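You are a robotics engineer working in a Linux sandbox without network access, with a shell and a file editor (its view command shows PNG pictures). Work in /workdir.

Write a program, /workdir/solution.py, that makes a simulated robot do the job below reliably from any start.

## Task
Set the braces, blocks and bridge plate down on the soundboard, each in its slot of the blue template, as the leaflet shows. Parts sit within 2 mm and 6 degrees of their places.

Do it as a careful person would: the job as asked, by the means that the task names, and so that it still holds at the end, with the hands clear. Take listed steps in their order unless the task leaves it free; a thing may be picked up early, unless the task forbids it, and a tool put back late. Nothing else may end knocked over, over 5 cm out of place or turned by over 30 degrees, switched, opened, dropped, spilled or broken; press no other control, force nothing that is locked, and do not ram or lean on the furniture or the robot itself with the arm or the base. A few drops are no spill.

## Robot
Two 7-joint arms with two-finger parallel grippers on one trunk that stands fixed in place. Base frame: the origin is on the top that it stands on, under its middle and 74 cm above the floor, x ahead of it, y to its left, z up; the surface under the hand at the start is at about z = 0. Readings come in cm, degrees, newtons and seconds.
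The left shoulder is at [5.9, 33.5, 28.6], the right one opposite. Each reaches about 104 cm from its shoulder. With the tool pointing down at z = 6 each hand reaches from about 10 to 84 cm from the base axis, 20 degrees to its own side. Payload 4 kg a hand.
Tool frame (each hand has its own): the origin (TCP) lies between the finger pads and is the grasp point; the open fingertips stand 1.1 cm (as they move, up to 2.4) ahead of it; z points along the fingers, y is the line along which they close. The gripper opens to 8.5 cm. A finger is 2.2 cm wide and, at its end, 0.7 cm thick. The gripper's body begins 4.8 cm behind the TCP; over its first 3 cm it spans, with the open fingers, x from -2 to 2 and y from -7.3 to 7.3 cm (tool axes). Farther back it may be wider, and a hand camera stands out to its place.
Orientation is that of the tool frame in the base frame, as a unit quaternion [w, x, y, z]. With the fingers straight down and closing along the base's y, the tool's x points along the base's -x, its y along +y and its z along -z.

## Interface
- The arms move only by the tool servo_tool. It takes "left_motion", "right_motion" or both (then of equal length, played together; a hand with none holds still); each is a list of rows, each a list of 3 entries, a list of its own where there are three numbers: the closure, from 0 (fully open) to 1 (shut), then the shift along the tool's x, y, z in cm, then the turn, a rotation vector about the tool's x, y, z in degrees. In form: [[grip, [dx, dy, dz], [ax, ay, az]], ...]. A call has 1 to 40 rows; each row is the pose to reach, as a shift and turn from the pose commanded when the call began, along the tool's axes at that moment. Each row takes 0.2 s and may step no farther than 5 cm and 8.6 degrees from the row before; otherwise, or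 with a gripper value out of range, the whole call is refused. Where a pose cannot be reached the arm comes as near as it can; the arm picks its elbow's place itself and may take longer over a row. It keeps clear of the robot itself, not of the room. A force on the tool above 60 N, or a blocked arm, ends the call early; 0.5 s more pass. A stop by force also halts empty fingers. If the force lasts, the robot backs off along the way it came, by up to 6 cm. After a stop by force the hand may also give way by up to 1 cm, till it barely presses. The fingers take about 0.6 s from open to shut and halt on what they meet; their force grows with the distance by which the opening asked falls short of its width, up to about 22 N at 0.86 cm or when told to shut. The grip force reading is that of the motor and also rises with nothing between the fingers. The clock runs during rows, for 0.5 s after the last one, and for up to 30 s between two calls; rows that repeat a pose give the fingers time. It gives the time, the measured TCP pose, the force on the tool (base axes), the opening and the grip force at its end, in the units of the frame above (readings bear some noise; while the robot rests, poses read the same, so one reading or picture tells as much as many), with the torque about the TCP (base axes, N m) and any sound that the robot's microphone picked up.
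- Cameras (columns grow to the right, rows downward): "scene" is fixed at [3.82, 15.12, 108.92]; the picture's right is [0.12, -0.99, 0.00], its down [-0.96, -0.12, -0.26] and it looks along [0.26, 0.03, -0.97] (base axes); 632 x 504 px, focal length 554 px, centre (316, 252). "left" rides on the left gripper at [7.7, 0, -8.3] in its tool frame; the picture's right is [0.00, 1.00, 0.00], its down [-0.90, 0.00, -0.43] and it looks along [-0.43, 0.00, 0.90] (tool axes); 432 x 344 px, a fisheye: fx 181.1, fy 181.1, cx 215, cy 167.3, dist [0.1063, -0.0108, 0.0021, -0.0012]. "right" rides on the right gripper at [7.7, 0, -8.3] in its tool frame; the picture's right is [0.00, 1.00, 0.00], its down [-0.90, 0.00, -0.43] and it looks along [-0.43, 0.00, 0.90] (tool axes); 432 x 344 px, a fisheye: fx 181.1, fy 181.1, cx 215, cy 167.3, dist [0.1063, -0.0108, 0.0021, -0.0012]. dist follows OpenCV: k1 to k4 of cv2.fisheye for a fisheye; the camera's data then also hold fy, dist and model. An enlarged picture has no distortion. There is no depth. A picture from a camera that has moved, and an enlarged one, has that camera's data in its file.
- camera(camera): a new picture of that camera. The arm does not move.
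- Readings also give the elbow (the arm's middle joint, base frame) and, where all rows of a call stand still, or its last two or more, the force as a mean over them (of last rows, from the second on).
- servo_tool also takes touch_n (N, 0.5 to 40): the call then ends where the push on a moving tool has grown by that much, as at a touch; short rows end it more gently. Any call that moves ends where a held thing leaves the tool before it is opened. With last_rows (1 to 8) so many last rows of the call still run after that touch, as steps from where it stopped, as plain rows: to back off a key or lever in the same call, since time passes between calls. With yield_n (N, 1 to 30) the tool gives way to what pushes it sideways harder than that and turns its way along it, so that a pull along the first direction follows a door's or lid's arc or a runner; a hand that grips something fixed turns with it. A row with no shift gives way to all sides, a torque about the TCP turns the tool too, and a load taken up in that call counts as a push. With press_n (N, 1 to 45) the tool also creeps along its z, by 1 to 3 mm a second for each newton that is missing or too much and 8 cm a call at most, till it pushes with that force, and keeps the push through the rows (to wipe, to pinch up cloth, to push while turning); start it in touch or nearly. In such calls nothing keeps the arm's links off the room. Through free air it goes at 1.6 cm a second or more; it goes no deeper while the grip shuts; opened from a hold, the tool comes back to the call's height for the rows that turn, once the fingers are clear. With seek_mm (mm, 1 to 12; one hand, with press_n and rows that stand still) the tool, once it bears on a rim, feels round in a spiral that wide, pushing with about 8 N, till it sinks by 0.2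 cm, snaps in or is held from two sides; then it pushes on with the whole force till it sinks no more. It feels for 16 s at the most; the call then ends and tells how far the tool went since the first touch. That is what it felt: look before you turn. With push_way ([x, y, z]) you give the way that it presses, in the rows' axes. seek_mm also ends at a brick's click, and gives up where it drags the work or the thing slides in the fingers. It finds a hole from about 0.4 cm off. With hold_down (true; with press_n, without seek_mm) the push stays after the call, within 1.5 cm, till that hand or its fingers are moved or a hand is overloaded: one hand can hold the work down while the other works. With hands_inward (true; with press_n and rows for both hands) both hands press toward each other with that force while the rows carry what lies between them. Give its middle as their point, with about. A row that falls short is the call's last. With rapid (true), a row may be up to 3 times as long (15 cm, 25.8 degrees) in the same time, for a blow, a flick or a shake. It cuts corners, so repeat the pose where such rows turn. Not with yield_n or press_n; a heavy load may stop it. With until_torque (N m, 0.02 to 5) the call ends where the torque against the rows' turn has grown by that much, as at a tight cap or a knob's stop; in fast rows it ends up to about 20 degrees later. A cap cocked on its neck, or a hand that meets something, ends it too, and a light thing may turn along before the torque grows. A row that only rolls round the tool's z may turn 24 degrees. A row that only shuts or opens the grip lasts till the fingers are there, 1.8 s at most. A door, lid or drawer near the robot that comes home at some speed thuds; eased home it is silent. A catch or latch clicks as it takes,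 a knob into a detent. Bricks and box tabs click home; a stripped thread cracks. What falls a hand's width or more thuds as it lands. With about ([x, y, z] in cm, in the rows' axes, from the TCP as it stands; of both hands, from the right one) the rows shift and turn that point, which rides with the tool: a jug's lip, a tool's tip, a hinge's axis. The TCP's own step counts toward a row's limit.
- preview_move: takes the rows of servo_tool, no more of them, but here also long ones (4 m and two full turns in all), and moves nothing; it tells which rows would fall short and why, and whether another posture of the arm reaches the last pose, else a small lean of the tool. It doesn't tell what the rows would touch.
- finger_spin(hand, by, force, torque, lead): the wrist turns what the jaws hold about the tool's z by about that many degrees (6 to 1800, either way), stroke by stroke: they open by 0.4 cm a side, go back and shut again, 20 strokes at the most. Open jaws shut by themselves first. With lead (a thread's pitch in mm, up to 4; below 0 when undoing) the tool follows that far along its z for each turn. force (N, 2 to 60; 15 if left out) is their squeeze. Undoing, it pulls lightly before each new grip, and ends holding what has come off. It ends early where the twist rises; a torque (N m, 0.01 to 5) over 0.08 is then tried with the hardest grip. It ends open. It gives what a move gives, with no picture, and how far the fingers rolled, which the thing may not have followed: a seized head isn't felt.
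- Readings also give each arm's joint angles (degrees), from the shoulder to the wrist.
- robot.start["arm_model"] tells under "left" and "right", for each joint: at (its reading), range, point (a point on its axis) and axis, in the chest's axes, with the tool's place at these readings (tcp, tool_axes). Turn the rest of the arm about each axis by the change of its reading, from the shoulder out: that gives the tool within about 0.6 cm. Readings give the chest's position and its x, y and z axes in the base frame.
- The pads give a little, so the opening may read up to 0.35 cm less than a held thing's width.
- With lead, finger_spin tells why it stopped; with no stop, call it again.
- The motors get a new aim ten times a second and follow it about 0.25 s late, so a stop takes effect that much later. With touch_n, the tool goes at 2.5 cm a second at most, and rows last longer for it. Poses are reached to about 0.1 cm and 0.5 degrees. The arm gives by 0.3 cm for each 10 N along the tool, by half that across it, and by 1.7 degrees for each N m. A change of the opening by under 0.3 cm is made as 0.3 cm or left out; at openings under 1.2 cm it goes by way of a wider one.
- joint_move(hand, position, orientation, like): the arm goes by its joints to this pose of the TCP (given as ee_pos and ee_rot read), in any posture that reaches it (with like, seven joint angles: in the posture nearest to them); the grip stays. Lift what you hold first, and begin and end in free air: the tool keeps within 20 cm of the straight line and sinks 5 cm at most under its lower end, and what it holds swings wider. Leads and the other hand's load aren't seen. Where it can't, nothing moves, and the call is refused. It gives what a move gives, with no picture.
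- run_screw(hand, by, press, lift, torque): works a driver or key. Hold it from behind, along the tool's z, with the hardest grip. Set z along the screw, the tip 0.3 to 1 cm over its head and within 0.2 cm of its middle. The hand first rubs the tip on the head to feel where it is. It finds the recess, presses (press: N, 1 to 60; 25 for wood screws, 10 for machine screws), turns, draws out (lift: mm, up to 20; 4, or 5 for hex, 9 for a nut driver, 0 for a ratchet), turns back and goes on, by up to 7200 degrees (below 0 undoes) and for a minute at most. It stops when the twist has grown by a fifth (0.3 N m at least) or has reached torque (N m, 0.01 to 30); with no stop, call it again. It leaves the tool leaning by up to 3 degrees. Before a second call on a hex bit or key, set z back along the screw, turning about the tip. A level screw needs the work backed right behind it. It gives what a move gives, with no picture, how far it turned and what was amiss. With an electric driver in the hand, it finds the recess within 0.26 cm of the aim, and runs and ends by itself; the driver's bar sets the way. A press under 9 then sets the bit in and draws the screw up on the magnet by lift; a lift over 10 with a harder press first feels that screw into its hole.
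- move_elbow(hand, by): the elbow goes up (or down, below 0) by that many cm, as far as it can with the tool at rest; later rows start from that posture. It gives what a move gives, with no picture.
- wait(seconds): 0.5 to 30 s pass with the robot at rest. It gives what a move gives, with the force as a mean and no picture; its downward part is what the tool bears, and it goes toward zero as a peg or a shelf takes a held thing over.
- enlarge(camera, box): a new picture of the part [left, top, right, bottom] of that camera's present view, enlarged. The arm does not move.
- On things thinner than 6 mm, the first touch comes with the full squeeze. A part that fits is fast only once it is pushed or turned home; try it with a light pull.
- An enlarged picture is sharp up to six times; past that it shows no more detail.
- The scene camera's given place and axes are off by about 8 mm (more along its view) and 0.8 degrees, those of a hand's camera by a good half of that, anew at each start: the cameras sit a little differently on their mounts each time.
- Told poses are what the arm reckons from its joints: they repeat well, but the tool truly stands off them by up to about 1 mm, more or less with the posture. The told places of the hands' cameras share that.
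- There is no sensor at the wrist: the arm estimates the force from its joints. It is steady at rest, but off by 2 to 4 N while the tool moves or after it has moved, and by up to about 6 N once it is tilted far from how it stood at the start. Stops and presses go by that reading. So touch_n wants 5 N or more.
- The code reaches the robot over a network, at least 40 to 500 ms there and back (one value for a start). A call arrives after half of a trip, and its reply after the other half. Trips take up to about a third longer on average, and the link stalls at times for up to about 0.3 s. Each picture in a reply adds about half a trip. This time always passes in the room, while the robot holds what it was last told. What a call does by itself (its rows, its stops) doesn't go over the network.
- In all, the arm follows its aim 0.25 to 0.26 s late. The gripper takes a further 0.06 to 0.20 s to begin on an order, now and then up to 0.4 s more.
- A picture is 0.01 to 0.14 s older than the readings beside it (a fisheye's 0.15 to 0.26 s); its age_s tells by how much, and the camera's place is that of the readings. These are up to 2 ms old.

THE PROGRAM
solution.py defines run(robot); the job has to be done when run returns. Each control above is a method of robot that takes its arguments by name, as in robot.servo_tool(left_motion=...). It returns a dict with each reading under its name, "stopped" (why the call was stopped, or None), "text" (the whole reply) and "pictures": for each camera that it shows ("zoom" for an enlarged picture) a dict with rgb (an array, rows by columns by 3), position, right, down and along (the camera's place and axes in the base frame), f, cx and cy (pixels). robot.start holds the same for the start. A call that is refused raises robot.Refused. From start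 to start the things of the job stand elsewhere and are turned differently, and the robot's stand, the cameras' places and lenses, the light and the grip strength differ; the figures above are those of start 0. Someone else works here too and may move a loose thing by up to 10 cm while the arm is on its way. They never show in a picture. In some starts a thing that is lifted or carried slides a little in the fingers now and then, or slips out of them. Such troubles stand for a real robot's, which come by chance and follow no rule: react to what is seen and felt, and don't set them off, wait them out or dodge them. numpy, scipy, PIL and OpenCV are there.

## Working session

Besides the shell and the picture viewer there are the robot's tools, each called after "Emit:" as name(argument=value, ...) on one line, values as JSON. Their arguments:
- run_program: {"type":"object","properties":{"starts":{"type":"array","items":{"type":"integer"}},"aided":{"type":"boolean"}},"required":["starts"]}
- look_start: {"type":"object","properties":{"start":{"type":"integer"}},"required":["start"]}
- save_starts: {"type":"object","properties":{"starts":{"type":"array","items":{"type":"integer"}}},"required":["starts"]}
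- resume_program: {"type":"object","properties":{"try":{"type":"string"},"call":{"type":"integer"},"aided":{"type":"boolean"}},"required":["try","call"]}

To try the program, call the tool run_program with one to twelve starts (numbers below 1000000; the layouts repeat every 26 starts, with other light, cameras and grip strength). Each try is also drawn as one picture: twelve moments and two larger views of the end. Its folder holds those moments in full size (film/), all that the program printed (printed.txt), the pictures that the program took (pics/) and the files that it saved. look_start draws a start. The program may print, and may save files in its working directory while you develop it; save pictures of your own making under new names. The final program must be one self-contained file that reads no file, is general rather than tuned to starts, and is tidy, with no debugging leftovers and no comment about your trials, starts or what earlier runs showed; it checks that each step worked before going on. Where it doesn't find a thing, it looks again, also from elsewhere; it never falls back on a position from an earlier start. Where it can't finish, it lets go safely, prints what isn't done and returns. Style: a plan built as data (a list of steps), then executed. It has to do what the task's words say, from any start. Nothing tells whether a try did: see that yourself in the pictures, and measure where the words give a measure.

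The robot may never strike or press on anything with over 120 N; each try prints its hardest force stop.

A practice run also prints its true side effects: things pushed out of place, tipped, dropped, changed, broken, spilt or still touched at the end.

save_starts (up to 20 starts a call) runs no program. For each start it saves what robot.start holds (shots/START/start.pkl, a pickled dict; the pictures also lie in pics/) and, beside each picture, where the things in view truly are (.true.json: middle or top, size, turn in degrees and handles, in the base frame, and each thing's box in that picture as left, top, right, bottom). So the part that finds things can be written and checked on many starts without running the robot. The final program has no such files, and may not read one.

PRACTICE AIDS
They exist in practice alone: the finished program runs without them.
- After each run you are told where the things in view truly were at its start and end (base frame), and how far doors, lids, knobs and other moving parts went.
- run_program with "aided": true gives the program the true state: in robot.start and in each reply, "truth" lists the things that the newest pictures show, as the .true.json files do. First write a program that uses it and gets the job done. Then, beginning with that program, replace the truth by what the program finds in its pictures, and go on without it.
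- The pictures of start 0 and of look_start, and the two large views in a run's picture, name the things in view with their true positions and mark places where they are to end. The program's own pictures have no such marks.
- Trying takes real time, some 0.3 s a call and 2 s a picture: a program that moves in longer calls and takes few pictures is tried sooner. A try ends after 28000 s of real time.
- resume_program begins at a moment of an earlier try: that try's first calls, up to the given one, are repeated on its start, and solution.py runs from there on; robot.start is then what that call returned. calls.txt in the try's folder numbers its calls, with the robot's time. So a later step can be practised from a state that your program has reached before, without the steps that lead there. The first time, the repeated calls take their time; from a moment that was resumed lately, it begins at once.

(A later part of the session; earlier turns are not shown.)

Emit:
run_program(starts=[143,144,145,146,147,148,149,150,151,152,153,154])

```text
start 143: the program ran to its end; ended at 1101 s after 745 calls; force stops 0; side effects: none; picture: runs/052_start143/film.png
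truly, at the start (base frame, cm): wide cross brace middle [17.2, 40.1, 0.8], turned 2.0 degrees; slim cross brace middle [39.9, 22.6, 0.8], turned 0.0 degrees; transverse bar middle [41.6, 18.1, 0.9], turned 1.0 degrees; long tone bar middle [41.5, 15.0, 0.7], turned 0.0 degrees; short tone bar middle [11.5, 14.7, 0.7], turned -7.0 degrees; short brace middle [27.4, 26.5, 0.7], turned -29.0 degrees; short brace middle [41.7, 37.0, 0.7], turned 32.0 degrees; short brace middle [43.6, 12.7, 0.7], turned -2.0 degrees; short brace middle [41.1, 27.6, 0.7], turned -127.0 degrees; short brace middle [33.0, 25.4, 0.7], turned -171.0 degrees; short brace middle [22.2, 19.3, 0.7], turned 84.0 degrees; neck block middle [17.3, 33.5, 2.5], turned -107.0 degrees; tail block middle [27.4, 17.1, 2.5], turned -138.0 degrees; bridge plate middle [50.5, 34.5, 1.1], turned -114.0 degrees; leaflet middle [64.1, 2.3, 13.3], turned -90.0 degrees; plate rest middle [50.5, 34.5, 0.4], turned -114.0 degrees
truly, at the end (base frame, cm): wide cross brace middle [34.1, -9.6, 2.2], turned -45.0 degrees; slim cross brace middle [37.3, -9.6, 2.2], turned -135.0 degrees; transverse bar middle [35.7, -22.1, 2.3], turned 0.0 degrees; long tone bar middle [36.2, -1.5, 2.2], turned 11.0 degrees; short tone bar middle [34.4, 1.3, 2.2], turned 11.0 degrees; short brace middle [44.4, -6.5, 2.1], turned -45.0 degrees; short brace middle [29.7, -9.2, 2.1], turned -135.0 degrees; short brace middle [27.0, -6.5, 2.1], turned -135.0 degrees; short brace middle [41.7, -9.2, 2.1], turned 135.0 degrees; short brace middle [31.5, -19.3, 2.1], turned 90.0 degrees; short brace middle [39.9, -19.3, 2.1], turned -90.0 degrees; neck block middle [35.7, -25.3, 4.0], turned 90.0 degrees; tail block middle [35.7,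 4.6, 4.0], turned 90.0 degrees; bridge plate middle [35.7, -5.8, 1.7], turned -90.0 degrees
Trouble: the short brace slipped out of the fingers.
Trouble: the right arm does not get down there.
All parts sit in their slots.

start 144: the program ran to its end; ended at 1296 s after 690 calls; force stops 0; side effects: none; picture: runs/052_start144/film.png
truly, at the start (base frame, cm): wide cross brace middle [17.1, 30.4, 0.8], turned -84.0 degrees; slim cross brace middle [35.4, 35.7, 0.8], turned 175.0 degrees; transverse bar middle [44.6, 32.3, 0.9], turned 0.0 degrees; long tone bar middle [45.4, 22.1, 0.7], turned -2.0 degrees; short tone bar middle [26.1, 19.6, 0.7], turned -4.0 degrees; short brace middle [52.0, 13.0, 0.7], turned 73.0 degrees; short brace middle [29.1, 51.2, 0.7], turned -75.0 degrees; short brace middle [41.5, 19.5, 0.7], turned 8.0 degrees; short brace middle [50.9, 47.5, 0.7], turned -86.0 degrees; short brace middle [24.7, 40.9, 0.7], turned 81.0 degrees; short brace middle [36.1, 46.3, 0.7], turned -47.0 degrees; neck block middle [33.2, 24.9, 2.5], turned -12.0 degrees; tail block middle [27.6, 25.2, 2.5], turned -128.0 degrees; bridge plate middle [45.6, 42.1, 1.1], turned -95.0 degrees; plate rest middle [45.6, 42.1, 0.4], turned -95.0 degrees; leaflet middle [64.5, 9.4, 13.3], turned -88.0 degrees
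truly, at the end (base frame, cm): wide cross brace middle [34.1, 0.4, 2.2], turned -45.0 degrees; slim cross brace middle [37.3, 0.5, 2.2], turned -135.0 degrees; transverse bar middle [35.8, -12.1, 2.3], turned 0.0 degrees; long tone bar middle [36.2, 8.5, 2.2], turned 11.0 degrees; short tone bar middle [34.4, 11.3, 2.2], turned 12.0 degrees; short brace middle [39.8, -9.3, 2.1], turned 90.0 degrees; short brace middle [29.7, 0.8, 2.1], turned -135.0 degrees; short brace middle [27.0, 3.5, 2.1], turned -135.0 degrees; short brace middle [44.4, 3.5, 2.1], turned -45.0 degrees; short brace middle [31.6, -9.2, 2.1], turned 90.0 degrees; short brace middle [41.7, 0.8, 2.1], turned -45.0 degrees; neck block middle [35.7, -15.2, 4.0], turned -90.0 degrees; tail block middle [35.7, 14.6, 4.0], turned 90.0 degrees; bridge plate middle [35.8, 4.2, 1.7], turned -89.0 degrees
Trouble: there is no room for the fingers at the short brace.
Trouble: the wide cross brace slipped out of the fingers.
Trouble: the transverse bar slipped out of the fingers.
All parts sit in their slots.

start 145: the program ran to its end; ended at 1780 s after 930 calls; force stops 0; side effects: none; picture: runs/052_start145/film.png
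truly, at the start (base frame, cm): wide cross brace middle [42.1, 49.1, 0.8], turned 12.0 degrees; slim cross brace middle [39.7, 33.1, 0.8], turned 0.0 degrees; transverse bar middle [37.1, 24.0, 0.9], turned 26.0 degrees; long tone bar middle [11.5, 6.6, 0.7], turned -12.0 degrees; short tone bar middle [10.7, 21.6, 0.7], turned 1.0 degrees; short brace middle [25.7, 38.2, 0.7], turned -72.0 degrees; short brace middle [4.4, 25.2, 0.7], turned 14.0 degrees; short brace middle [11.2, 27.0, 0.7], turned -168.0 degrees; short brace middle [10.8, 16.1, 0.7], turned -105.0 degrees; short brace middle [51.6, 38.0, 0.7], turned -70.0 degrees; short brace middle [42.5, 36.8, 0.7], turned -91.0 degrees; neck block middle [20.6, 46.4, 2.5], turned 5.0 degrees; tail block middle [46.7, 19.9, 2.5], turned -7.0 degrees; bridge plate middle [38.1, 41.8, 1.1], turned -92.0 degrees; leaflet middle [63.2, 13.4, 13.3], turned -89.0 degrees; plate rest middle [38.1, 41.8, 0.4], turned -92.0 degrees
truly, at the end (base frame, cm): wide cross brace middle [34.1, 0.4, 2.2], turned -45.0 degrees; slim cross brace middle [37.3, 0.4, 2.2], turned -135.0 degrees; transverse bar middle [35.8, -12.0, 2.3], turned 0.0 degrees; long tone bar middle [36.2, 8.5, 2.2], turned 12.0 degrees; short tone bar middle [34.4, 11.3, 2.2], turned 11.0 degrees; short brace middle [41.7, 0.8, 2.1], turned -45.0 degrees; short brace middle [31.6, -9.2, 2.1], turned -90.0 degrees; short brace middle [27.0, 3.6, 2.1], turned -135.0 degrees; short brace middle [29.7, 0.8, 2.1], turned -135.0 degrees; short brace middle [39.9, -9.3, 2.1], turned -90.0 degrees; short brace middle [44.4, 3.6, 2.1], turned -45.0 degrees; neck block middle [35.7, -15.3, 4.0], turned -90.0 degrees; tail block middle [35.7, 14.7, 4.0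], turned -90.0 degrees; bridge plate middle [35.7, 4.2, 1.7], turned -90.0 degrees
Trouble: the short brace slipped out of the fingers.
Trouble: the short brace slipped out of the fingers.
Trouble: the short brace slipped out of the fingers.
Trouble: the neck block is not where it was.
Trouble: there is no room for the fingers at the neck block.
All parts sit in their slots.

start 146: the program ran to its end; ended at 972 s after 614 calls; force stops 0; side effects: none; picture: runs/052_start146/film.png
truly, at the start (base frame, cm): wide cross brace middle [39.4, 26.3, 0.8], turned 3.0 degrees; slim cross brace middle [38.4, 22.8, 0.8], turned -3.0 degrees; transverse bar middle [42.7, 18.9, 0.9], turned -4.0 degrees; long tone bar middle [44.4, 14.9, 0.7], turned 1.0 degrees; short tone bar middle [23.2, 30.3, 0.7], turned -85.0 degrees; short brace middle [13.1, 15.1, 0.7], turned 78.0 degrees; short brace middle [41.6, 38.6, 0.7], turned -73.0 degrees; short brace middle [14.4, 26.7, 0.7], turned -49.0 degrees; short brace middle [21.2, 19.5, 0.7], turned -14.0 degrees; short brace middle [14.1, 0.5, 0.7], turned 112.0 degrees; short brace middle [18.4, 3.8, 0.7], turned -144.0 degrees; neck block middle [4.3, 19.8, 2.5], turned 56.0 degrees; tail block middle [34.1, 11.9, 2.5], turned 77.0 degrees; bridge plate middle [39.8, 32.0, 1.1], turned -101.0 degrees; plate rest middle [39.8, 32.0, 0.4], turned -101.0 degrees; leaflet middle [63.6, 6.1, 13.3], turned -91.0 degrees
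truly, at the end (base frame, cm): wide cross brace middle [34.1, -9.6, 2.2], turned -45.0 degrees; slim cross brace middle [37.3, -9.6, 2.2], turned -135.0 degrees; transverse bar middle [35.7, -22.1, 2.3], turned 0.0 degrees; long tone bar middle [36.2, -1.5, 2.2], turned 12.0 degrees; short tone bar middle [34.4, 1.3, 2.2], turned -168.0 degrees; short brace middle [44.4, -6.5, 2.1], turned -45.0 degrees; short brace middle [27.0, -6.5, 2.1], turned -135.0 degrees; short brace middle [29.7, -9.2, 2.1], turned -135.0 degrees; short brace middle [41.7, -9.2, 2.1], turned 135.0 degrees; short brace middle [31.5, -19.2, 2.1], turned -90.0 degrees; short brace middle [39.9, -19.3, 2.1], turned -89.0 degrees; neck block middle [35.7, -25.3, 4.0], turned 90.0 degrees; tail block middle [35.7, 4.6, 4.0], turned 90.0 degrees; bridge plate middle [35.7, -5.8, 1.7], turned -90.0 degrees
Trouble: the neck block does not look as it did.
All parts sit in their slots.

start 147: the program ran to its end; ended at 863 s after 642 calls; force stops 0; side effects: none; picture: runs/052_start147/film.png
truly, at the start (base frame, cm): wide cross brace middle [38.2, 37.1, 0.8], turned 1.0 degrees; slim cross brace middle [37.2, 32.7, 0.8], turned -5.0 degrees; transverse bar middle [43.6, 27.2, 0.9], turned -2.0 degrees; long tone bar middle [42.1, 24.1, 0.7], turned 2.0 degrees; short tone bar middle [27.1, 47.0, 0.7], turned -12.0 degrees; short brace middle [5.7, 24.9, 0.7], turned -135.0 degrees; short brace middle [20.6, 39.9, 0.7], turned 70.0 degrees; short brace middle [25.2, 27.1, 0.7], turned 146.0 degrees; short brace middle [55.7, 29.8, 0.7], turned -77.0 degrees; short brace middle [29.5, 22.5, 0.7], turned 78.0 degrees; short brace middle [27.1, 40.1, 0.7],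 turned -12.0 degrees; neck block middle [9.8, 42.3, 2.5], turned -94.0 degrees; tail block middle [43.5, 20.0, 2.5], turned 68.0 degrees; bridge plate middle [39.7, 42.3, 1.1], turned -90.0 degrees; leaflet middle [62.5, 3.5, 13.3], turned -92.0 degrees
truly, at the end (base frame, cm): wide cross brace middle [34.1, 0.4, 2.2], turned -45.0 degrees; slim cross brace middle [37.3, 0.3, 2.2], turned -135.0 degrees; transverse bar middle [35.8, -12.1, 2.3], turned 0.0 degrees; long tone bar middle [36.2, 8.5, 2.2], turned 12.0 degrees; short tone bar middle [34.4, 11.3, 2.2], turned -169.0 degrees; short brace middle [29.7, 0.9, 2.1], turned 45.0 degrees; short brace middle [27.0, 3.5, 2.1], turned 45.0 degrees; short brace middle [31.6, -9.2, 2.1], turned 90.0 degrees; short brace middle [41.7, 0.9, 2.1], turned -45.0 degrees; short brace middle [39.9, -9.2, 2.1], turned 90.0 degrees; short brace middle [44.4, 3.5, 2.1], turned -45.0 degrees; neck block middle [35.7, -15.3, 4.0], turned 90.0 degrees; tail block middle [35.7, 14.6, 4.0], turned 90.0 degrees; bridge plate middle [35.6, 4.2, 1.7], turned -90.0 degrees
Trouble: the short brace slipped out of the fingers.
Trouble: there is no room for the fingers at the long tone bar.
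All parts sit in their slots.

start 148: the program ran to its end; ended at 1107 s after 612 calls; force stops 0; side effects: none; picture: runs/052_start148/film.png
truly, at the start (base frame, cm): wide cross brace middle [39.7, 27.0, 0.8], turned 0.0 degrees; slim cross brace middle [31.1, 37.1, 0.8], turned -175.0 degrees; transverse bar middle [42.9, 14.9, 0.9], turned -159.0 degrees; long tone bar middle [34.0, 21.8, 0.7], turned -170.0 degrees; short tone bar middle [18.7, 13.9, 0.7], turned 156.0 degrees; short brace middle [51.0, 7.7, 0.7], turned -33.0 degrees; short brace middle [49.4, 39.8, 0.7], turned 135.0 degrees; short brace middle [30.3, 15.0, 0.7], turned 151.0 degrees; short brace middle [55.0, 31.0, 0.7], turned -98.0 degrees; short brace middle [19.1, 27.1, 0.7], turned -75.0 degrees; short brace middle [27.4, 11.1, 0.7], turned 2.0 degrees; neck block middle [12.4, 25.7, 2.5], turned 70.0 degrees; tail block middle [28.2, 30.3, 2.5], turned 97.0 degrees; bridge plate middle [39.3, 31.4, 1.1], turned -77.0 degrees; leaflet middle [64.1, 2.3, 13.3], turned -90.0 degrees; plate rest middle [39.3, 31.4, 0.4], turned -77.0 degrees
truly, at the end (base frame, cm): wide cross brace middle [34.1, -9.6, 2.2], turned -45.0 degrees; slim cross brace middle [37.3, -9.7, 2.2], turned -135.0 degrees; transverse bar middle [35.7, -22.1, 2.3], turned 180.0 degrees; long tone bar middle [36.2, -1.5, 2.2], turned -168.0 degrees; short tone bar middle [34.4, 1.3, 2.2], turned -169.0 degrees; short brace middle [39.9, -19.3, 2.1], turned -90.0 degrees; short brace middle [27.0, -6.5, 2.1], turned 45.0 degrees; short brace middle [41.7, -9.2, 2.1], turned 135.0 degrees; short brace middle [44.4, -6.5, 2.1], turned -45.0 degrees; short brace middle [29.7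, -9.2, 2.1], turned -135.0 degrees; short brace middle [31.5, -19.2, 2.1], turned -90.0 degrees; neck block middle [35.7, -25.3, 4.0], turned 90.0 degrees; tail block middle [35.7, 4.6, 4.0], turned -90.0 degrees; bridge plate middle [35.7, -5.8, 1.7], turned -90.0 degrees
Trouble: the neck block is not where it was.
All parts sit in their slots.

start 149: the program ran to its end; ended at 1457 s after 896 calls; force stops 0; side effects: none; picture: runs/052_start149/film.png
truly, at the start (base frame, cm): wide cross brace middle [36.8, 26.6, 0.8], turned -1.0 degrees; slim cross brace middle [39.4, 22.6, 0.8], turned 3.0 degrees; transverse bar middle [43.9, 19.3, 0.9], turned 0.0 degrees; long tone bar middle [44.3, 15.2, 0.7], turned -2.0 degrees; short tone bar middle [27.7, 35.7, 0.7], turned -26.0 degrees; short brace middle [21.8, 22.6, 0.7], turned -57.0 degrees; short brace middle [26.6, 17.6, 0.7], turned -17.0 degrees; short brace middle [53.1, 37.3, 0.7], turned -134.0 degrees; short brace middle [40.2, 38.2, 0.7], turned -66.0 degrees; short brace middle [17.4, 8.0, 0.7], turned 53.0 degrees; short brace middle [40.1, 8.6, 0.7], turned -167.0 degrees; neck block middle [22.6, 30.2, 2.5], turned 91.0 degrees; tail block middle [15.9, 28.9, 2.5], turned 0.0 degrees; bridge plate middle [43.0, 32.3, 1.1], turned -78.0 degrees; leaflet middle [63.1, -1.6, 13.3], turned -90.0 degrees; plate rest middle [43.0, 32.3, 0.4], turned -78.0 degrees
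truly, at the end (base frame, cm): wide cross brace middle [34.1, -9.6, 2.2], turned -45.0 degrees; slim cross brace middle [37.4, -9.6, 2.2], turned -135.0 degrees; transverse bar middle [35.7, -22.1, 2.3], turned 0.0 degrees; long tone bar middle [36.2, -1.5, 2.2], turned -169.0 degrees; short tone bar middle [34.4, 1.3, 2.2], turned -168.0 degrees; short brace middle [29.7, -9.2, 2.1], turned -135.0 degrees; short brace middle [31.5, -19.3, 2.1], turned -90.0 degrees; short brace middle [41.7, -9.2, 2.1], turned -45.0 degrees; short brace middle [44.4, -6.5, 2.1], turned -45.0 degrees; short brace middle [39.8, -19.3, 2.1], turned 90.0 degrees; short brace middle [27.0, -6.4, 2.1], turned 45.0 degrees; neck block middle [35.7, -25.3, 4.0], turned -90.0 degrees; tail block middle [35.7, 4.6, 4.0], turned -90.0 degrees; bridge plate middle [35.7, -5.8, 1.7], turned -90.0 degrees
Trouble: the bridge plate slipped out of the fingers.
Trouble: the bridge plate had to be dragged clear.
Trouble: the bridge plate had to be dragged clear.
Trouble: there is no room for the fingers at the short brace.
Trouble: the short brace slipped out of the fingers.
Trouble: the short brace slipped out of the fingers.
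Trouble: the short brace had to be dragged clear.
All parts sit in their slots.

start 150: the program ran to its end; ended at 989 s after 707 calls; force stops 0; side effects: none; picture: runs/052_start150/film.png
truly, at the start (base frame, cm): wide cross brace middle [32.8, 26.8, 0.8], turned 1.0 degrees; slim cross brace middle [36.7, 22.4, 0.8], turned 4.0 degrees; transverse bar middle [45.5, 18.4, 0.9], turned -4.0 degrees; long tone bar middle [45.1, 15.5, 0.7], turned 0.0 degrees; short tone bar middle [22.8, 40.5, 0.7], turned 173.0 degrees; short brace middle [26.1, 32.0, 0.7], turned 8.0 degrees; short brace middle [42.6, 10.0, 0.7], turned -165.0 degrees; short brace middle [20.2, 17.4, 0.7], turned -46.0 degrees; short brace middle [49.6, 10.4, 0.7], turned 157.0 degrees; short brace middle [29.1, 14.2, 0.7], turned -161.0 degrees; short brace middle [34.8, 14.7, 0.7], turned 161.0 degrees; neck block middle [13.4, 5.7, 2.5], turned -139.0 degrees; tail block middle [50.7, 31.9, 2.5], turned 59.0 degrees; bridge plate middle [36.2, 34.9, 1.1], turned -91.0 degrees; plate rest middle [36.2, 34.9, 0.4], turned -91.0 degrees; leaflet middle [64.9, 3.5, 13.3], turned -90.0 degrees
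truly, at the end (base frame, cm): wide cross brace middle [34.1, -9.6, 2.2], turned -45.0 degrees; slim cross brace middle [37.3, -9.6, 2.2], turned -135.0 degrees; transverse bar middle [35.7, -22.1, 2.3], turned 0.0 degrees; long tone bar middle [36.2, -1.5, 2.2], turned 11.0 degrees; short tone bar middle [34.4, 1.3, 2.2], turned 12.0 degrees; short brace middle [29.7, -9.2, 2.1], turned -135.0 degrees; short brace middle [39.8, -19.2, 2.1], turned 91.0 degrees; short brace middle [44.4, -6.5, 2.1], turned -45.0 degrees; short brace middle [41.7, -9.2, 2.1], turned 135.0 degrees; short brace middle [31.5, -19.2, 2.1], turned -90.0 degrees; short brace middle [27.0, -6.5, 2.1], turned 45.0 degrees; neck block middle [35.7, -25.3, 4.0], turned -90.0 degrees; tail block middle [35.7, 4.6, 4.0], turned 90.0 degrees; bridge plate middle [35.7, -5.8, 1.7], turned -90.0 degrees
Trouble: the short brace slipped out of the fingers.
All parts sit in their slots.

start 151: the program ran to its end; ended at 1144 s after 604 calls; force stops 0; side effects: none; picture: runs/052_start151/film.png
truly, at the start (base frame, cm): wide cross brace middle [40.9, 36.9, 0.8], turned 3.0 degrees; slim cross brace middle [38.8, 31.9, 0.8], turned -1.0 degrees; transverse bar middle [44.2, 27.9, 0.9], turned -4.0 degrees; long tone bar middle [34.8, 51.2, 0.7], turned 11.0 degrees; short tone bar middle [57.2, 44.7, 0.7], turned 170.0 degrees; short brace middle [17.7, 25.2, 0.7], turned -71.0 degrees; short brace middle [21.0, 36.9, 0.7], turned -17.0 degrees; short brace middle [15.4, 14.2, 0.7], turned 158.0 degrees; short brace middle [38.0, 22.0, 0.7], turned 60.0 degrees; short brace middle [22.1, 30.6, 0.7], turned 155.0 degrees; short brace middle [15.9, 30.8, 0.7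], turned -144.0 degrees; neck block middle [31.7, 24.0, 2.5], turned -22.0 degrees; tail block middle [24.8, 45.4, 2.5], turned 12.0 degrees; bridge plate middle [38.6, 42.8, 1.1], turned -93.0 degrees; leaflet middle [63.9, 12.6, 13.3], turned -91.0 degrees; plate rest middle [38.6, 42.8, 0.4], turned -93.0 degrees
truly, at the end (base frame, cm): wide cross brace middle [34.2, 0.4, 2.2], turned -45.0 degrees; slim cross brace middle [37.3, 0.4, 2.2], turned -135.0 degrees; transverse bar middle [35.7, -12.1, 2.3], turned 0.0 degrees; long tone bar middle [36.2, 8.5, 2.2], turned 11.0 degrees; short tone bar middle [34.4, 11.3, 2.2], turned -169.0 degrees; short brace middle [41.7, 0.8, 2.1], turned -45.0 degrees; short brace middle [27.0, 3.5, 2.1], turned -135.0 degrees; short brace middle [31.6, -9.2, 2.1], turned -90.0 degrees; short brace middle [39.8, -9.2, 2.1], turned 90.0 degrees; short brace middle [44.4, 3.5, 2.1], turned 135.0 degrees; short brace middle [29.7, 0.8, 2.1], turned 45.0 degrees; neck block middle [35.7, -15.3, 4.0], turned -90.0 degrees; tail block middle [35.7, 14.6, 4.0], turned 90.0 degrees; bridge plate middle [35.7, 4.2, 1.7], turned -90.0 degrees
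All parts sit in their slots.

start 152: the program ran to its end; ended at 974 s after 649 calls; force stops 0; side effects: none; picture: runs/052_start152/film.png
truly, at the start (base frame, cm): wide cross brace middle [31.6, 26.0, 0.8], turned 0.0 degrees; slim cross brace middle [33.8, 9.4, 0.8], turned -179.0 degrees; transverse bar middle [33.7, 22.2, 0.9], turned -2.0 degrees; long tone bar middle [46.5, 17.8, 0.7], turned 9.0 degrees; short tone bar middle [23.4, 18.2, 0.7], turned -13.0 degrees; short brace middle [30.6, 30.2, 0.7], turned 166.0 degrees; short brace middle [17.4, 4.5, 0.7], turned -178.0 degrees; short brace middle [40.8, 36.1, 0.7], turned 112.0 degrees; short brace middle [31.1, 34.3, 0.7], turned -33.0 degrees; short brace middle [16.3, 22.7, 0.7], turned 57.0 degrees; short brace middle [41.6, 12.6, 0.7], turned -10.0 degrees; neck block middle [47.0, 37.6, 2.5], turned 167.0 degrees; tail block middle [17.0, 39.9, 2.5], turned -1.0 degrees; bridge plate middle [47.9, 30.7, 1.1], turned -97.0 degrees; plate rest middle [47.9, 30.7, 0.4], turned -97.0 degrees; leaflet middle [64.7, 2.7, 13.3], turned -90.0 degrees
truly, at the end (base frame, cm): wide cross brace middle [34.1, -9.6, 2.2], turned -45.0 degrees; slim cross brace middle [37.4, -9.6, 2.2], turned -135.0 degrees; transverse bar middle [35.7, -22.0, 2.3], turned 0.0 degrees; long tone bar middle [36.2, -1.5, 2.2], turned 11.0 degrees; short tone bar middle [34.4, 1.3, 2.2], turned 12.0 degrees; short brace middle [44.4, -6.4, 2.1], turned 135.0 degrees; short brace middle [31.6, -19.2, 2.1], turned -90.0 degrees; short brace middle [27.0, -6.5, 2.1], turned 45.0 degrees; short brace middle [29.8, -9.2, 2.1], turned -135.0 degrees; short brace middle [41.7, -9.2, 2.1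], turned -45.0 degrees; short brace middle [39.9, -19.2, 2.1], turned -90.0 degrees; neck block middle [35.7, -25.3, 4.0], turned 90.0 degrees; tail block middle [35.7, 4.6, 4.0], turned 90.0 degrees; bridge plate middle [35.7, -5.8, 1.7], turned -90.0 degrees
All parts sit in their slots.

start 153: the program ran to its end; ended at 1166 s after 700 calls; force stops 0; side effects: none; picture: runs/052_start153/film.png
truly, at the start (base frame, cm): wide cross brace middle [39.3, 36.1, 0.8], turned -2.0 degrees; slim cross brace middle [39.7, 33.1, 0.8], turned 0.0 degrees; transverse bar middle [40.9, 28.2, 0.9], turned -15.0 degrees; long tone bar middle [31.5, 50.8, 0.7], turned 7.0 degrees; short tone bar middle [14.4, 21.5, 0.7], turned 100.0 degrees; short brace middle [29.3, 40.2, 0.7], turned -13.0 degrees; short brace middle [9.4, 16.3, 0.7], turned 74.0 degrees; short brace middle [32.2, 46.2, 0.7], turned 34.0 degrees; short brace middle [30.2, 23.6, 0.7], turned 81.0 degrees; short brace middle [57.3, 42.7, 0.7], turned 28.0 degrees; short brace middle [20.7, 33.5, 0.7], turned -31.0 degrees; neck block middle [12.3, 48.8, 2.5], turned -27.0 degrees; tail block middle [3.5, 21.1, 2.5], turned 71.0 degrees; bridge plate middle [39.5, 41.5, 1.1], turned -98.0 degrees; plate rest middle [39.5, 41.5, 0.4], turned -98.0 degrees; leaflet middle [64.3, 15.5, 13.3], turned -92.0 degrees
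truly, at the end (base frame, cm): wide cross brace middle [34.1, 0.4, 2.2], turned -45.0 degrees; slim cross brace middle [37.3, 0.4, 2.2], turned -135.0 degrees; transverse bar middle [35.7, -12.1, 2.3], turned 0.0 degrees; long tone bar middle [36.2, 8.6, 2.2], turned -169.0 degrees; short tone bar middle [34.4, 11.3, 2.2], turned -169.0 degrees; short brace middle [44.4, 3.5, 2.1], turned -45.0 degrees; short brace middle [31.5, -9.2, 2.1], turned 90.0 degrees; short brace middle [29.7, 0.8, 2.1], turned -135.0 degrees; short brace middle [39.9, -9.3, 2.1], turned 90.0 degrees; short brace middle [27.0, 3.6, 2.1], turned 45.0 degrees; short brace middle [41.7, 0.8, 2.1], turned -45.0 degrees; neck block middle [35.7, -15.3, 4.0], turned 90.0 degrees; tail block middle [35.6, 14.6, 4.0], turned 90.0 degrees; bridge plate middle [35.7, 4.2, 1.7], turned -90.0 degrees
Trouble: the neck block is not where it was.
All parts sit in their slots.

start 154: the program ran to its end; ended at 1085 s after 677 calls; force stops 0; side effects: none; picture: runs/052_start154/film.png
truly, at the start (base frame, cm): wide cross brace middle [39.9, 26.9, 0.8], turned 7.0 degrees; slim cross brace middle [39.7, 23.1, 0.8], turned 0.0 degrees; transverse bar middle [1.8, 16.5, 0.9], turned -123.0 degrees; long tone bar middle [36.9, 15.6, 0.7], turned -178.0 degrees; short tone bar middle [22.9, 16.6, 0.7], turned 17.0 degrees; short brace middle [24.2, 26.5, 0.7], turned -29.0 degrees; short brace middle [38.7, 11.5, 0.7], turned -18.0 degrees; short brace middle [13.0, 3.8, 0.7], turned -139.0 degrees; short brace middle [50.5, 37.9, 0.7], turned -179.0 degrees; short brace middle [54.3, 33.2, 0.7], turned -149.0 degrees; short brace middle [36.9, 41.5, 0.7], turned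 149.0 degrees; neck block middle [27.3, 38.9, 2.5], turned 134.0 degrees; tail block middle [16.6, 36.1, 2.5], turned -59.0 degrees; bridge plate middle [39.5, 33.8, 1.1], turned -93.0 degrees; plate rest middle [39.5, 33.8, 0.4], turned -93.0 degrees; leaflet middle [63.2, 1.8, 13.3], turned -89.0 degrees
truly, at the end (base frame, cm): wide cross brace middle [34.1, -9.6, 2.2], turned -45.0 degrees; slim cross brace middle [37.3, -9.6, 2.2], turned -135.0 degrees; transverse bar middle [35.7, -22.1, 2.3], turned -180.0 degrees; long tone bar middle [36.2, -1.5, 2.2], turned -169.0 degrees; short tone bar middle [34.4, 1.3, 2.2], turned 12.0 degrees; short brace middle [27.0, -6.5, 2.1], turned 45.0 degrees; short brace middle [39.9, -19.2, 2.1], turned -90.0 degrees; short brace middle [31.6, -19.2, 2.1], turned -90.0 degrees; short brace middle [44.4, -6.5, 2.1], turned 135.0 degrees; short brace middle [41.7, -9.2, 2.1], turned 135.0 degrees; short brace middle [29.7, -9.2, 2.1], turned -135.0 degrees; neck block middle [35.8, -25.2, 4.0], turned -90.0 degrees; tail block middle [35.7, 4.7, 4.0], turned 90.0 degrees; bridge plate middle [35.7, -5.8, 1.7], turned -90.0 degrees
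Trouble: the short brace is not where it was.
Trouble: the right arm does not get down there.
All parts sit in their slots.
```

View /workdir/runs/050_start132/film.png

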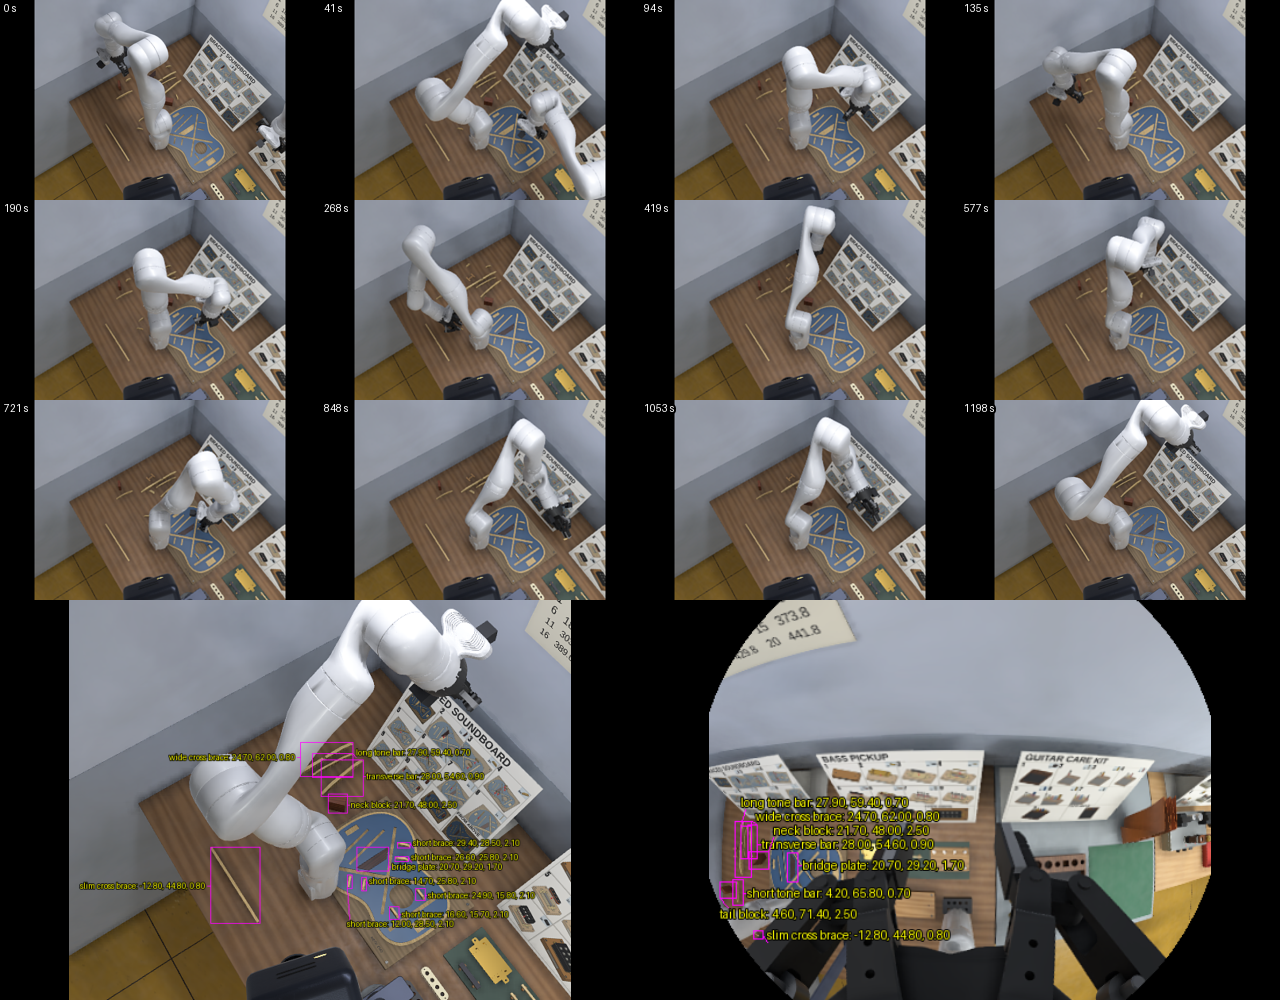

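```bash
cd /workdir && cat src/50_room.py
```

```text
# ---------------------------------------------------------------- what stands in the way

LEAFLET_LEAN = 0.45  # cm backward for each cm of height
TRAVEL_FLOOR = 6.0   # with the margin of a route, over the tallest part
TRAVEL_ROOF = 92     # nothing is known of the room above
HOVER_FLOOR = TRAVEL_FLOOR + 1.5
TABLE_GRID = floor_grid(1.0)
JOINT_SWEEP = np.array((1, 1, 0.8, 0.8, 0.5, 0.5, 0.2))  # how much each joint moves the arm about


class Walls:
    """The walls and the leaflet, taken to stand where the wood of the table is seen to end."""

    def __init__(self, views, template):
        grid = floor_grid(0.5)
        seen = np.any([is_wood(view.colours(view.project(grid))) for view in views], axis=0)
        _, labels = cv2.connectedComponents(cv2.morphologyEx(seen.astype(np.uint8), cv2.MORPH_OPEN, None))
        by_board = np.linalg.norm(grid - template[:3, 3], axis=2) < 18
        table = labels == np.argmax(np.bincount(labels[by_board], minlength=2)[1:]) + 1
        askew = wrap(heading(template[:2, 0]), 90)
        self.sides = [self.side(grid[table], flat(0, 0, 0, askew + way)) for way in (0, 90, -90)]
        ends = np.where(table, grid[..., 0], -99).max(axis=0)
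        ends = cv2.morphologyEx(ends[None], cv2.MORPH_CLOSE, np.ones((1, 5)))[0]
        inside = (ends > template[0, 3] + 10) & (grid[0, :, 1] < self.sides[1][1] - 6)
        self.leaflet = np.c_[ends, grid[0, :, 1]][inside][::2]

    @staticmethod
    def side(points, frame):
        """The line along the frame's x that the wood reaches over 12 cm at least: normal and offset."""
        ahead, aside, _ = local(frame, points).T
        strips = np.round(aside)
        return frame[:3, 0], sorted(ahead[strips == strip].max() for strip in np.unique(strips))[-12]

    def gaps(self, spheres):
        x, y, z, radius = spheres.T
        gaps = np.min([offset - spheres[:, :3] @ normal for normal, offset in self.sides], axis=0) - radius
        near = x + radius + 3 > self.leaflet[:, 0].min() + LEAFLET_LEAN * z
        ahead = self.leaflet[:, 0] + (LEAFLET_LEAN * z - x)[near, None]
        apart = np.hypot(np.maximum(ahead, 0) / np.hypot(1, LEAFLET_LEAN), self.leaflet[:, 1] - y[near, None])
        gaps[near] = np.minimum(gaps[near], apart.min(axis=1) - radius[near])
        return gaps


def gaps_to_box(spheres, foot, size):
    """How far each sphere is from a box, given by the middle of its underside."""
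    beyond = abs(local(foot, spheres[:, :3]) - (0, 0, size[2] / 2)) - np.divide(size, 2)
    return np.linalg.norm(np.maximum(beyond, 0), axis=1) + np.minimum(beyond.max(axis=1), 0) - spheres[:, 3]


def gaps_to_spheres(spheres, others):
    return (cdist(spheres[:, :3], others[:, :3]) - others[:, 3]).min(axis=1) - spheres[:, 3]


class Room:
    """All that is known to stand about. Its gaps are what is left over a safety margin."""

    def __init__(self, hands, template, walls):
        self.hands, self.template, self.walls = hands, template, walls
        self.fixed = np.vstack([CAMERA_POST] + [hand.chain.column for hand in hands])
        self.loose, self.seated, self.chance = [], {}, np.random.default_rng(0)
        self.rests = None  # the plate's rest, in a list, once the plate has been seen
        self.votes = np.zeros(TABLE_GRID.shape[:2], int)  # for and against each spot being bare
        self.bare = self.votes > 0

    @property
    def parts(self):
        return self.loose + list(self.seated.values())

    def other(self, hand):
        return self.hands[hand is self.hands[0]]

    def boxes(self, skip=None):
        return ([(part.foot, part.stance.size) for part in self.parts if part is not skip]
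                + [(foot, REST_SIZE) for foot in self.rests or []])

    def rest_corners(self, larger=0.2):
        return [move(foot, cuboid(*np.add(REST_SIZE, larger))) for foot in self.rests or []]

    def hiding(self, pale, *but):
        """The corners of the parts that may hide pale or dark wood: the plate is too flat to hide a brace."""
        return [part.corners for part in self.parts if part not in but and not (pale and part.shape is PLATE)]

    def on_board(self, points):
        return BOARD.under(local(self.template, points))

    def is_blocked(self, step):
        corners = move(self.template @ step.seat, step.shape.corners)
        return gaps_to_spheres(as_spheres(corners), self.fixed).min() < -0.2

    def in_bounds(self, point):
        """Whether a place is worth a look: inside the walls, and near the board or on the table beyond its tail."""
        x, y, _ = local(self.template, point)
        return -70 < x < 33 and abs(y) < 42 and self.walls.gaps(as_spheres(point))[0] > 0

    def rested(self, part):
        """The part, let down onto whatever is under it."""
        level = flat(*part.foot[:2, 3], 0, heading(part.foot[:2, 0]))
        if part.shape is PLATE and self.rests is None and not self.on_board(part.middle):
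            return replace(part, foot=raised(level, REST_SIZE[2]))
        runs = np.linspace(-1, 1, 41) * (part.stance.size[0] / 2 - 0.3)
        points = move(level, np.outer(runs, (1, 0, 0)))
        spots = local(self.template, points)
        tops = np.max([area.top * area.under(spots) for area in LAYERS], axis=0)
        for foot, size in self.boxes():
            under = (abs(local(foot, points)[:, :2]) < np.divide(size[:2], 2)).all(axis=1)
            tops[under] = np.maximum(tops[under], foot[2, 3] + size[2])
        slopes = np.linspace(-0.5, 0.5, 201)
        lifts = (tops - np.outer(slopes, runs)).max(axis=1)
        best = np.argmin(lifts + 0.01 * abs(slopes))
        return replace(part, foot=raised(level, lifts[best]) @ pose(turn=(0, -heading((1, slopes[best])), 0)))

    def gap_to_furniture(self, spheres):
        return min(self.walls.gaps(spheres).min() - 0.8, gaps_to_spheres(spheres, self.fixed).min() - 0.5)

    def gap_to_parts(self, spheres, skip=None):
        return min((gaps_to_box(spheres, *box).min() for box in self.boxes(skip)), default=np.inf)

    def gap_to_boxes(self, spheres, skip=None):
        """To the parts and the board."""
        spots = local(self.template, spheres[:, :3])
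        gaps = [np.hypot(area.distance(spots), np.maximum(spheres[:, 2] - area.top, 0)) - spheres[:, 3]
                for area in LAYERS]
        return min(np.min(gaps), self.gap_to_parts(spheres, skip))

    def gap_to_things(self, spheres, skip=None):
        """To the parts, the board and the table."""
        low = spheres[spheres[:, 2] - spheres[:, 3] < 9]
        return min(self.gap_to_boxes(low, skip), lowest(low)) - 0.08 if len(low) else 3.0

    def without(self, *parts):
        room = copy.copy(self)
        room.loose = [other for other in self.loose if other not in parts]
        return room

    def vote(self, votes):
        """Keeps the map of table that is bare all round. It ends with the board's neck: other work may lie beyond."""
        self.votes += votes
        ours = local(self.template, TABLE_GRID)[..., 0] < BOARD_CORNERS[:, 0].max()
        bare = np.uint8((self.votes > 0) & ours & ~self.on_board(TABLE_GRID))
        self.bare = cv2.erode(bare, None, iterations=2, borderValue=0) > 0

    def bare_spots(self):
        return TABLE_GRID[::3, ::3][self.bare[::3, ::3]]

    def is_bare(self, spheres):
        cells = (spheres[:, :2] - TABLE_GRID[0, 0, :2]).round().astype(int).clip(0, np.subtract(self.bare.shape, 1))
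        return self.bare[tuple(cells.T)].all()

    def gap_in_travel(self, hand, postures, riding, other_at=None):
        spheres = hand.chain.body(postures, riding).reshape(-1, 4)
        other = self.other(hand)
        other = other.chain.body(other.parking if other_at is None else other_at,
                                 HAND_ROUGHLY if other.load is None else other.riding)[0]
        return min(self.gap_to_furniture(spheres), gaps_to_spheres(spheres, other).min() - 2,
                   lowest(spheres) - hand.sag - TRAVEL_FLOOR, TRAVEL_ROOF - spheres[:, 2].max())

    def route(self, hand, start, goal, *setting):
        """The postures by which the arm gets from `start` to `goal` in straight joint moves; or None.

        Where the straight move is not free, two random trees grow toward each other.
        """
        needed = min(1.0, self.gap_in_travel(hand, [start, goal], *setting)) - 0.25

        def free(a, b):
            postures = np.linspace(a, b, int(abs(a - b).max() / 2.5) + 2)[::-1]
            if hand.refused and cdist(postures[:-1], hand.refused).min() < 6:
                return False
            return all(self.gap_in_travel(hand, postures[first::4], *setting) > needed for first in (0, 2, 1, 3)
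                       if first < len(postures))

        def grow(ways, aim):
            """Adds steps toward `aim` to a tree. Returns the way there, if it gets there."""
            way = ways[np.argmin(np.linalg.norm(([way[-1] for way in ways] - aim) * JOINT_SWEEP, axis=1))]
            for stop in np.linspace(way[-1], aim, int(np.linalg.norm((way[-1] - aim) * JOINT_SWEEP) / 12) + 2)[1:]:
                if not free(way[-1], stop):
                    return None
                way = way + [stop]
                ways.append(way)
            return way

        if free(start, goal):
            return [goal]
        if not free(goal, goal):
            return None
        trees, chance = ([[start]], [[goal]]), self.chance
        for attempt in range(1500):
            own, other = trees[attempt % 2], trees[1 - attempt % 2]
            near = chance.choice([own[chance.integers(len(own))][-1], start + chance.random() * (goal - start)])
            count = len(own)
            grow(own, np.clip(near + chance.normal(0, min(10 + attempt / 5, 35), 7), *hand.chain.handy_range))
            joined = grow(other, own[-1][-1]) if len(own) > count else None
            if joined:
                way = (own[-1] + joined[-2::-1])[::-1 if attempt % 2 else 1]
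                stops, index = [], 0
                while index < len(way) - 1:
                    index = next(ahead for ahead in range(len(way) - 1, index, -1)
                                 if ahead == index + 1 or free(way[index], way[ahead]))
                    stops.append(way[index])
                return stops
        return None
```

```bash
cd /workdir && sed -n 1,221p src/20_model.py | head -130; grep -n "column" src/30_arm.py; ls runs/050_start132/pics | head -20; ls runs/050_start132/pics | wc -l
```

```text
# ---------------------------------------------------------------- the parts and the template

BOARD_TOP = 1.2
TEMPLATE_TOP = 1.85
SLOT_DEPTH = 0.4
SLOT_PLAY = 0.05
NOTCH_X = 2.26
REST_SIZE = (4.4, 3.2, 0.8)


@dataclass(eq=False)
class Shape:
    """A kind of part. Its frame lies in the middle of the underside, with x along it and z up."""
    name: str
    corners: np.ndarray      # the first four go round the underside
    pale: bool               # spruce, or else a dark wood
    tip_height: float        # where the fingertips take it, over the underside
    reversible: bool = True  # fits its slot either way round
    notch_z: float = 0       # the height of the middle of its notch, which lies at NOTCH_X

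    def size(self):
        return np.ptp(self.corners, axis=0)

    @property
    def slender(self):
        return self.pale and self.size[0] > 6

    @property
    def sag(self):
        """How far it can slide down in the fingers before it falls."""
        return self.size[2] - self.tip_height

    def edge_points(self):
        return np.vstack([along_sides(ring, 1.0, 0)[0] for ring in (self.corners[:4], self.corners[-4:])])


def rectangle(length, width, z):
    return np.array([(x * length / 2, y * width / 2, z) for x, y in ((-1, -1), (1, -1), (1, 1), (-1, 1))])


def cuboid(length, width, height):
    return np.vstack([rectangle(length, width, 0), rectangle(length, width, height)])


def brace(name, length, width, height, notch_z=0):
    ridge = rectangle(length - 2 * min(0.22 * length, 3.5), width, height)
    return Shape(name, np.vstack([cuboid(length, width, 0.6), ridge]), True, 0.6, not notch_z, notch_z)


PLATE = Shape("bridge plate", np.array([(x, y, z) for z in (0, 0.5) for x, y in
                                        ((-2.8, -1.2), (2.8, -1.2), (5.2, 1.2), (-5.2, 1.2))]),
              pale=False, tip_height=0.12, reversible=False)
SHORT_BRACE = brace("short brace", 3.4, 0.6, 1.3)
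WIDE_BRACE = brace("wide cross brace", 23.8, 0.9, 1.5, notch_z=1.1)
SLIM_BRACE = brace("slim cross brace", 23.8, 0.7, 1.5, notch_z=0.35)
LONG_TONE_BAR = brace("long tone bar", 13.26, 0.6, 1.4)
SHORT_TONE_BAR = brace("short tone bar", 10.0, 0.6, 1.4)
TRANSVERSE_BAR = brace("transverse bar", 15.6, 0.9, 1.7)
TAIL_BLOCK = Shape("tail block", cuboid(3.8, 1.4, 5), pale=False, tip_height=2.2)
NECK_BLOCK = Shape("neck block", cuboid(4.6, 2.6, 5), pale=False, tip_height=2.2)


@dataclass(eq=False)
class Step:
    """A part and its slot. The template's frame lies on top at the crossing, x toward the neck."""
    shape: Shape
    x: float
    y: float
    yaw: float

    @property
    def seat(self):
        return flat(self.x, self.y, -SLOT_DEPTH, self.yaw)

    @property
    def rim(self):
        corners = self.shape.corners[:4]
        ahead, behind = (unit(np.roll(corners, by, axis=0) - corners) for by in (-1, 1))
        outward = -(ahead + behind) / np.cross(ahead, behind)[:, 2:]
        return move(raised(self.seat, SLOT_DEPTH), corners + SLOT_PLAY * outward)


# In the order of the leaflet.
PLAN = [
    Step(PLATE, -5.407, 0, 90),
    Step(SHORT_BRACE, 8.06, 4.16, 0),
    Step(SHORT_BRACE, 8.06, -4.16, 0),
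    Step(SHORT_BRACE, -2.024, 5.99, 45),
    Step(SHORT_BRACE, -4.726, 8.694, 45),
    Step(SHORT_BRACE, -2.024, -5.99, -45),
    Step(SHORT_BRACE, -4.726, -8.694, -45),
    Step(WIDE_BRACE, -1.6, -1.6, 45),
    Step(SLIM_BRACE, -1.6, 1.6, -45),
    Step(LONG_TONE_BAR, -9.71, 0.5, 101.31),
    Step(SHORT_TONE_BAR, -12.51, -1.3, 101.53),
    Step(TRANSVERSE_BAR, 10.915, 0, 90),
    Step(TAIL_BLOCK, -15.815, 0, 90),
    Step(NECK_BLOCK, 14.12, 0, 90),
]

BOARD_CORNERS = cuboid(37, 28, BOARD_TOP) - (0.5, 0, TEMPLATE_TOP)
HALF_OUTLINE = [(16.3, 0), (16.04, 4.18), (14.13, 8.11), (9.36, 9.51), (3.91, 8.44), (-0.29, 9.32),
                (-3.97, 11.41), (-7.17, 12.47), (-10.8, 12.33), (-14.56, 10.15), (-16.89, 5.51), (-17.51, 0)]


def template_outline():
    """Clockwise, so that the blue lies to the right of it, as of the slots' rims."""
    knots = [(x, -y, 0) for x, y in HALF_OUTLINE] + [(x, y, 0) for x, y in HALF_OUTLINE[-2::-1]]
    curve = CubicSpline(np.linspace(0, 1, len(knots)), knots, bc_type="periodic")
    return curve(np.linspace(0, 1, 480, endpoint=False))


OUTLINE = template_outline()
SOUNDHOLE = np.array([move(flat(5.91, 0, 0, angle), (3.1, 0, 0)) for angle in range(0, 360, 8)])


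def template_edges():
    """Points on the edges of the blue, and the edges' directions."""
    runs = [along_sides(step.rim, 0.22, 0.18) for step in PLAN]
    runs += [(curve, tangents(curve)) for curve in (OUTLINE, SOUNDHOLE)]
    points, ways = (np.vstack(column) for column in zip(*runs))
    off_crossing = np.linalg.norm(points, axis=1) > 0.9
    return points[off_crossing], ways[off_crossing]


TEMPLATE_EDGES = template_edges()
89:        self.column = np.vstack([beads(foot, foot + (0, 0, 17), 4.8, 1.7),
000_left.json
000_left.png
000_right.json
000_right.png
000_scene.json
000_scene.png
010_zoom.json
010_zoom.png
015_zoom.json
015_zoom.png
019_zoom.json
019_zoom.png
023_zoom.json
023_zoom.png
032_zoom.json
032_zoom.png
036_zoom.json
036_zoom.png
040_zoom.json
040_zoom.png
154
```

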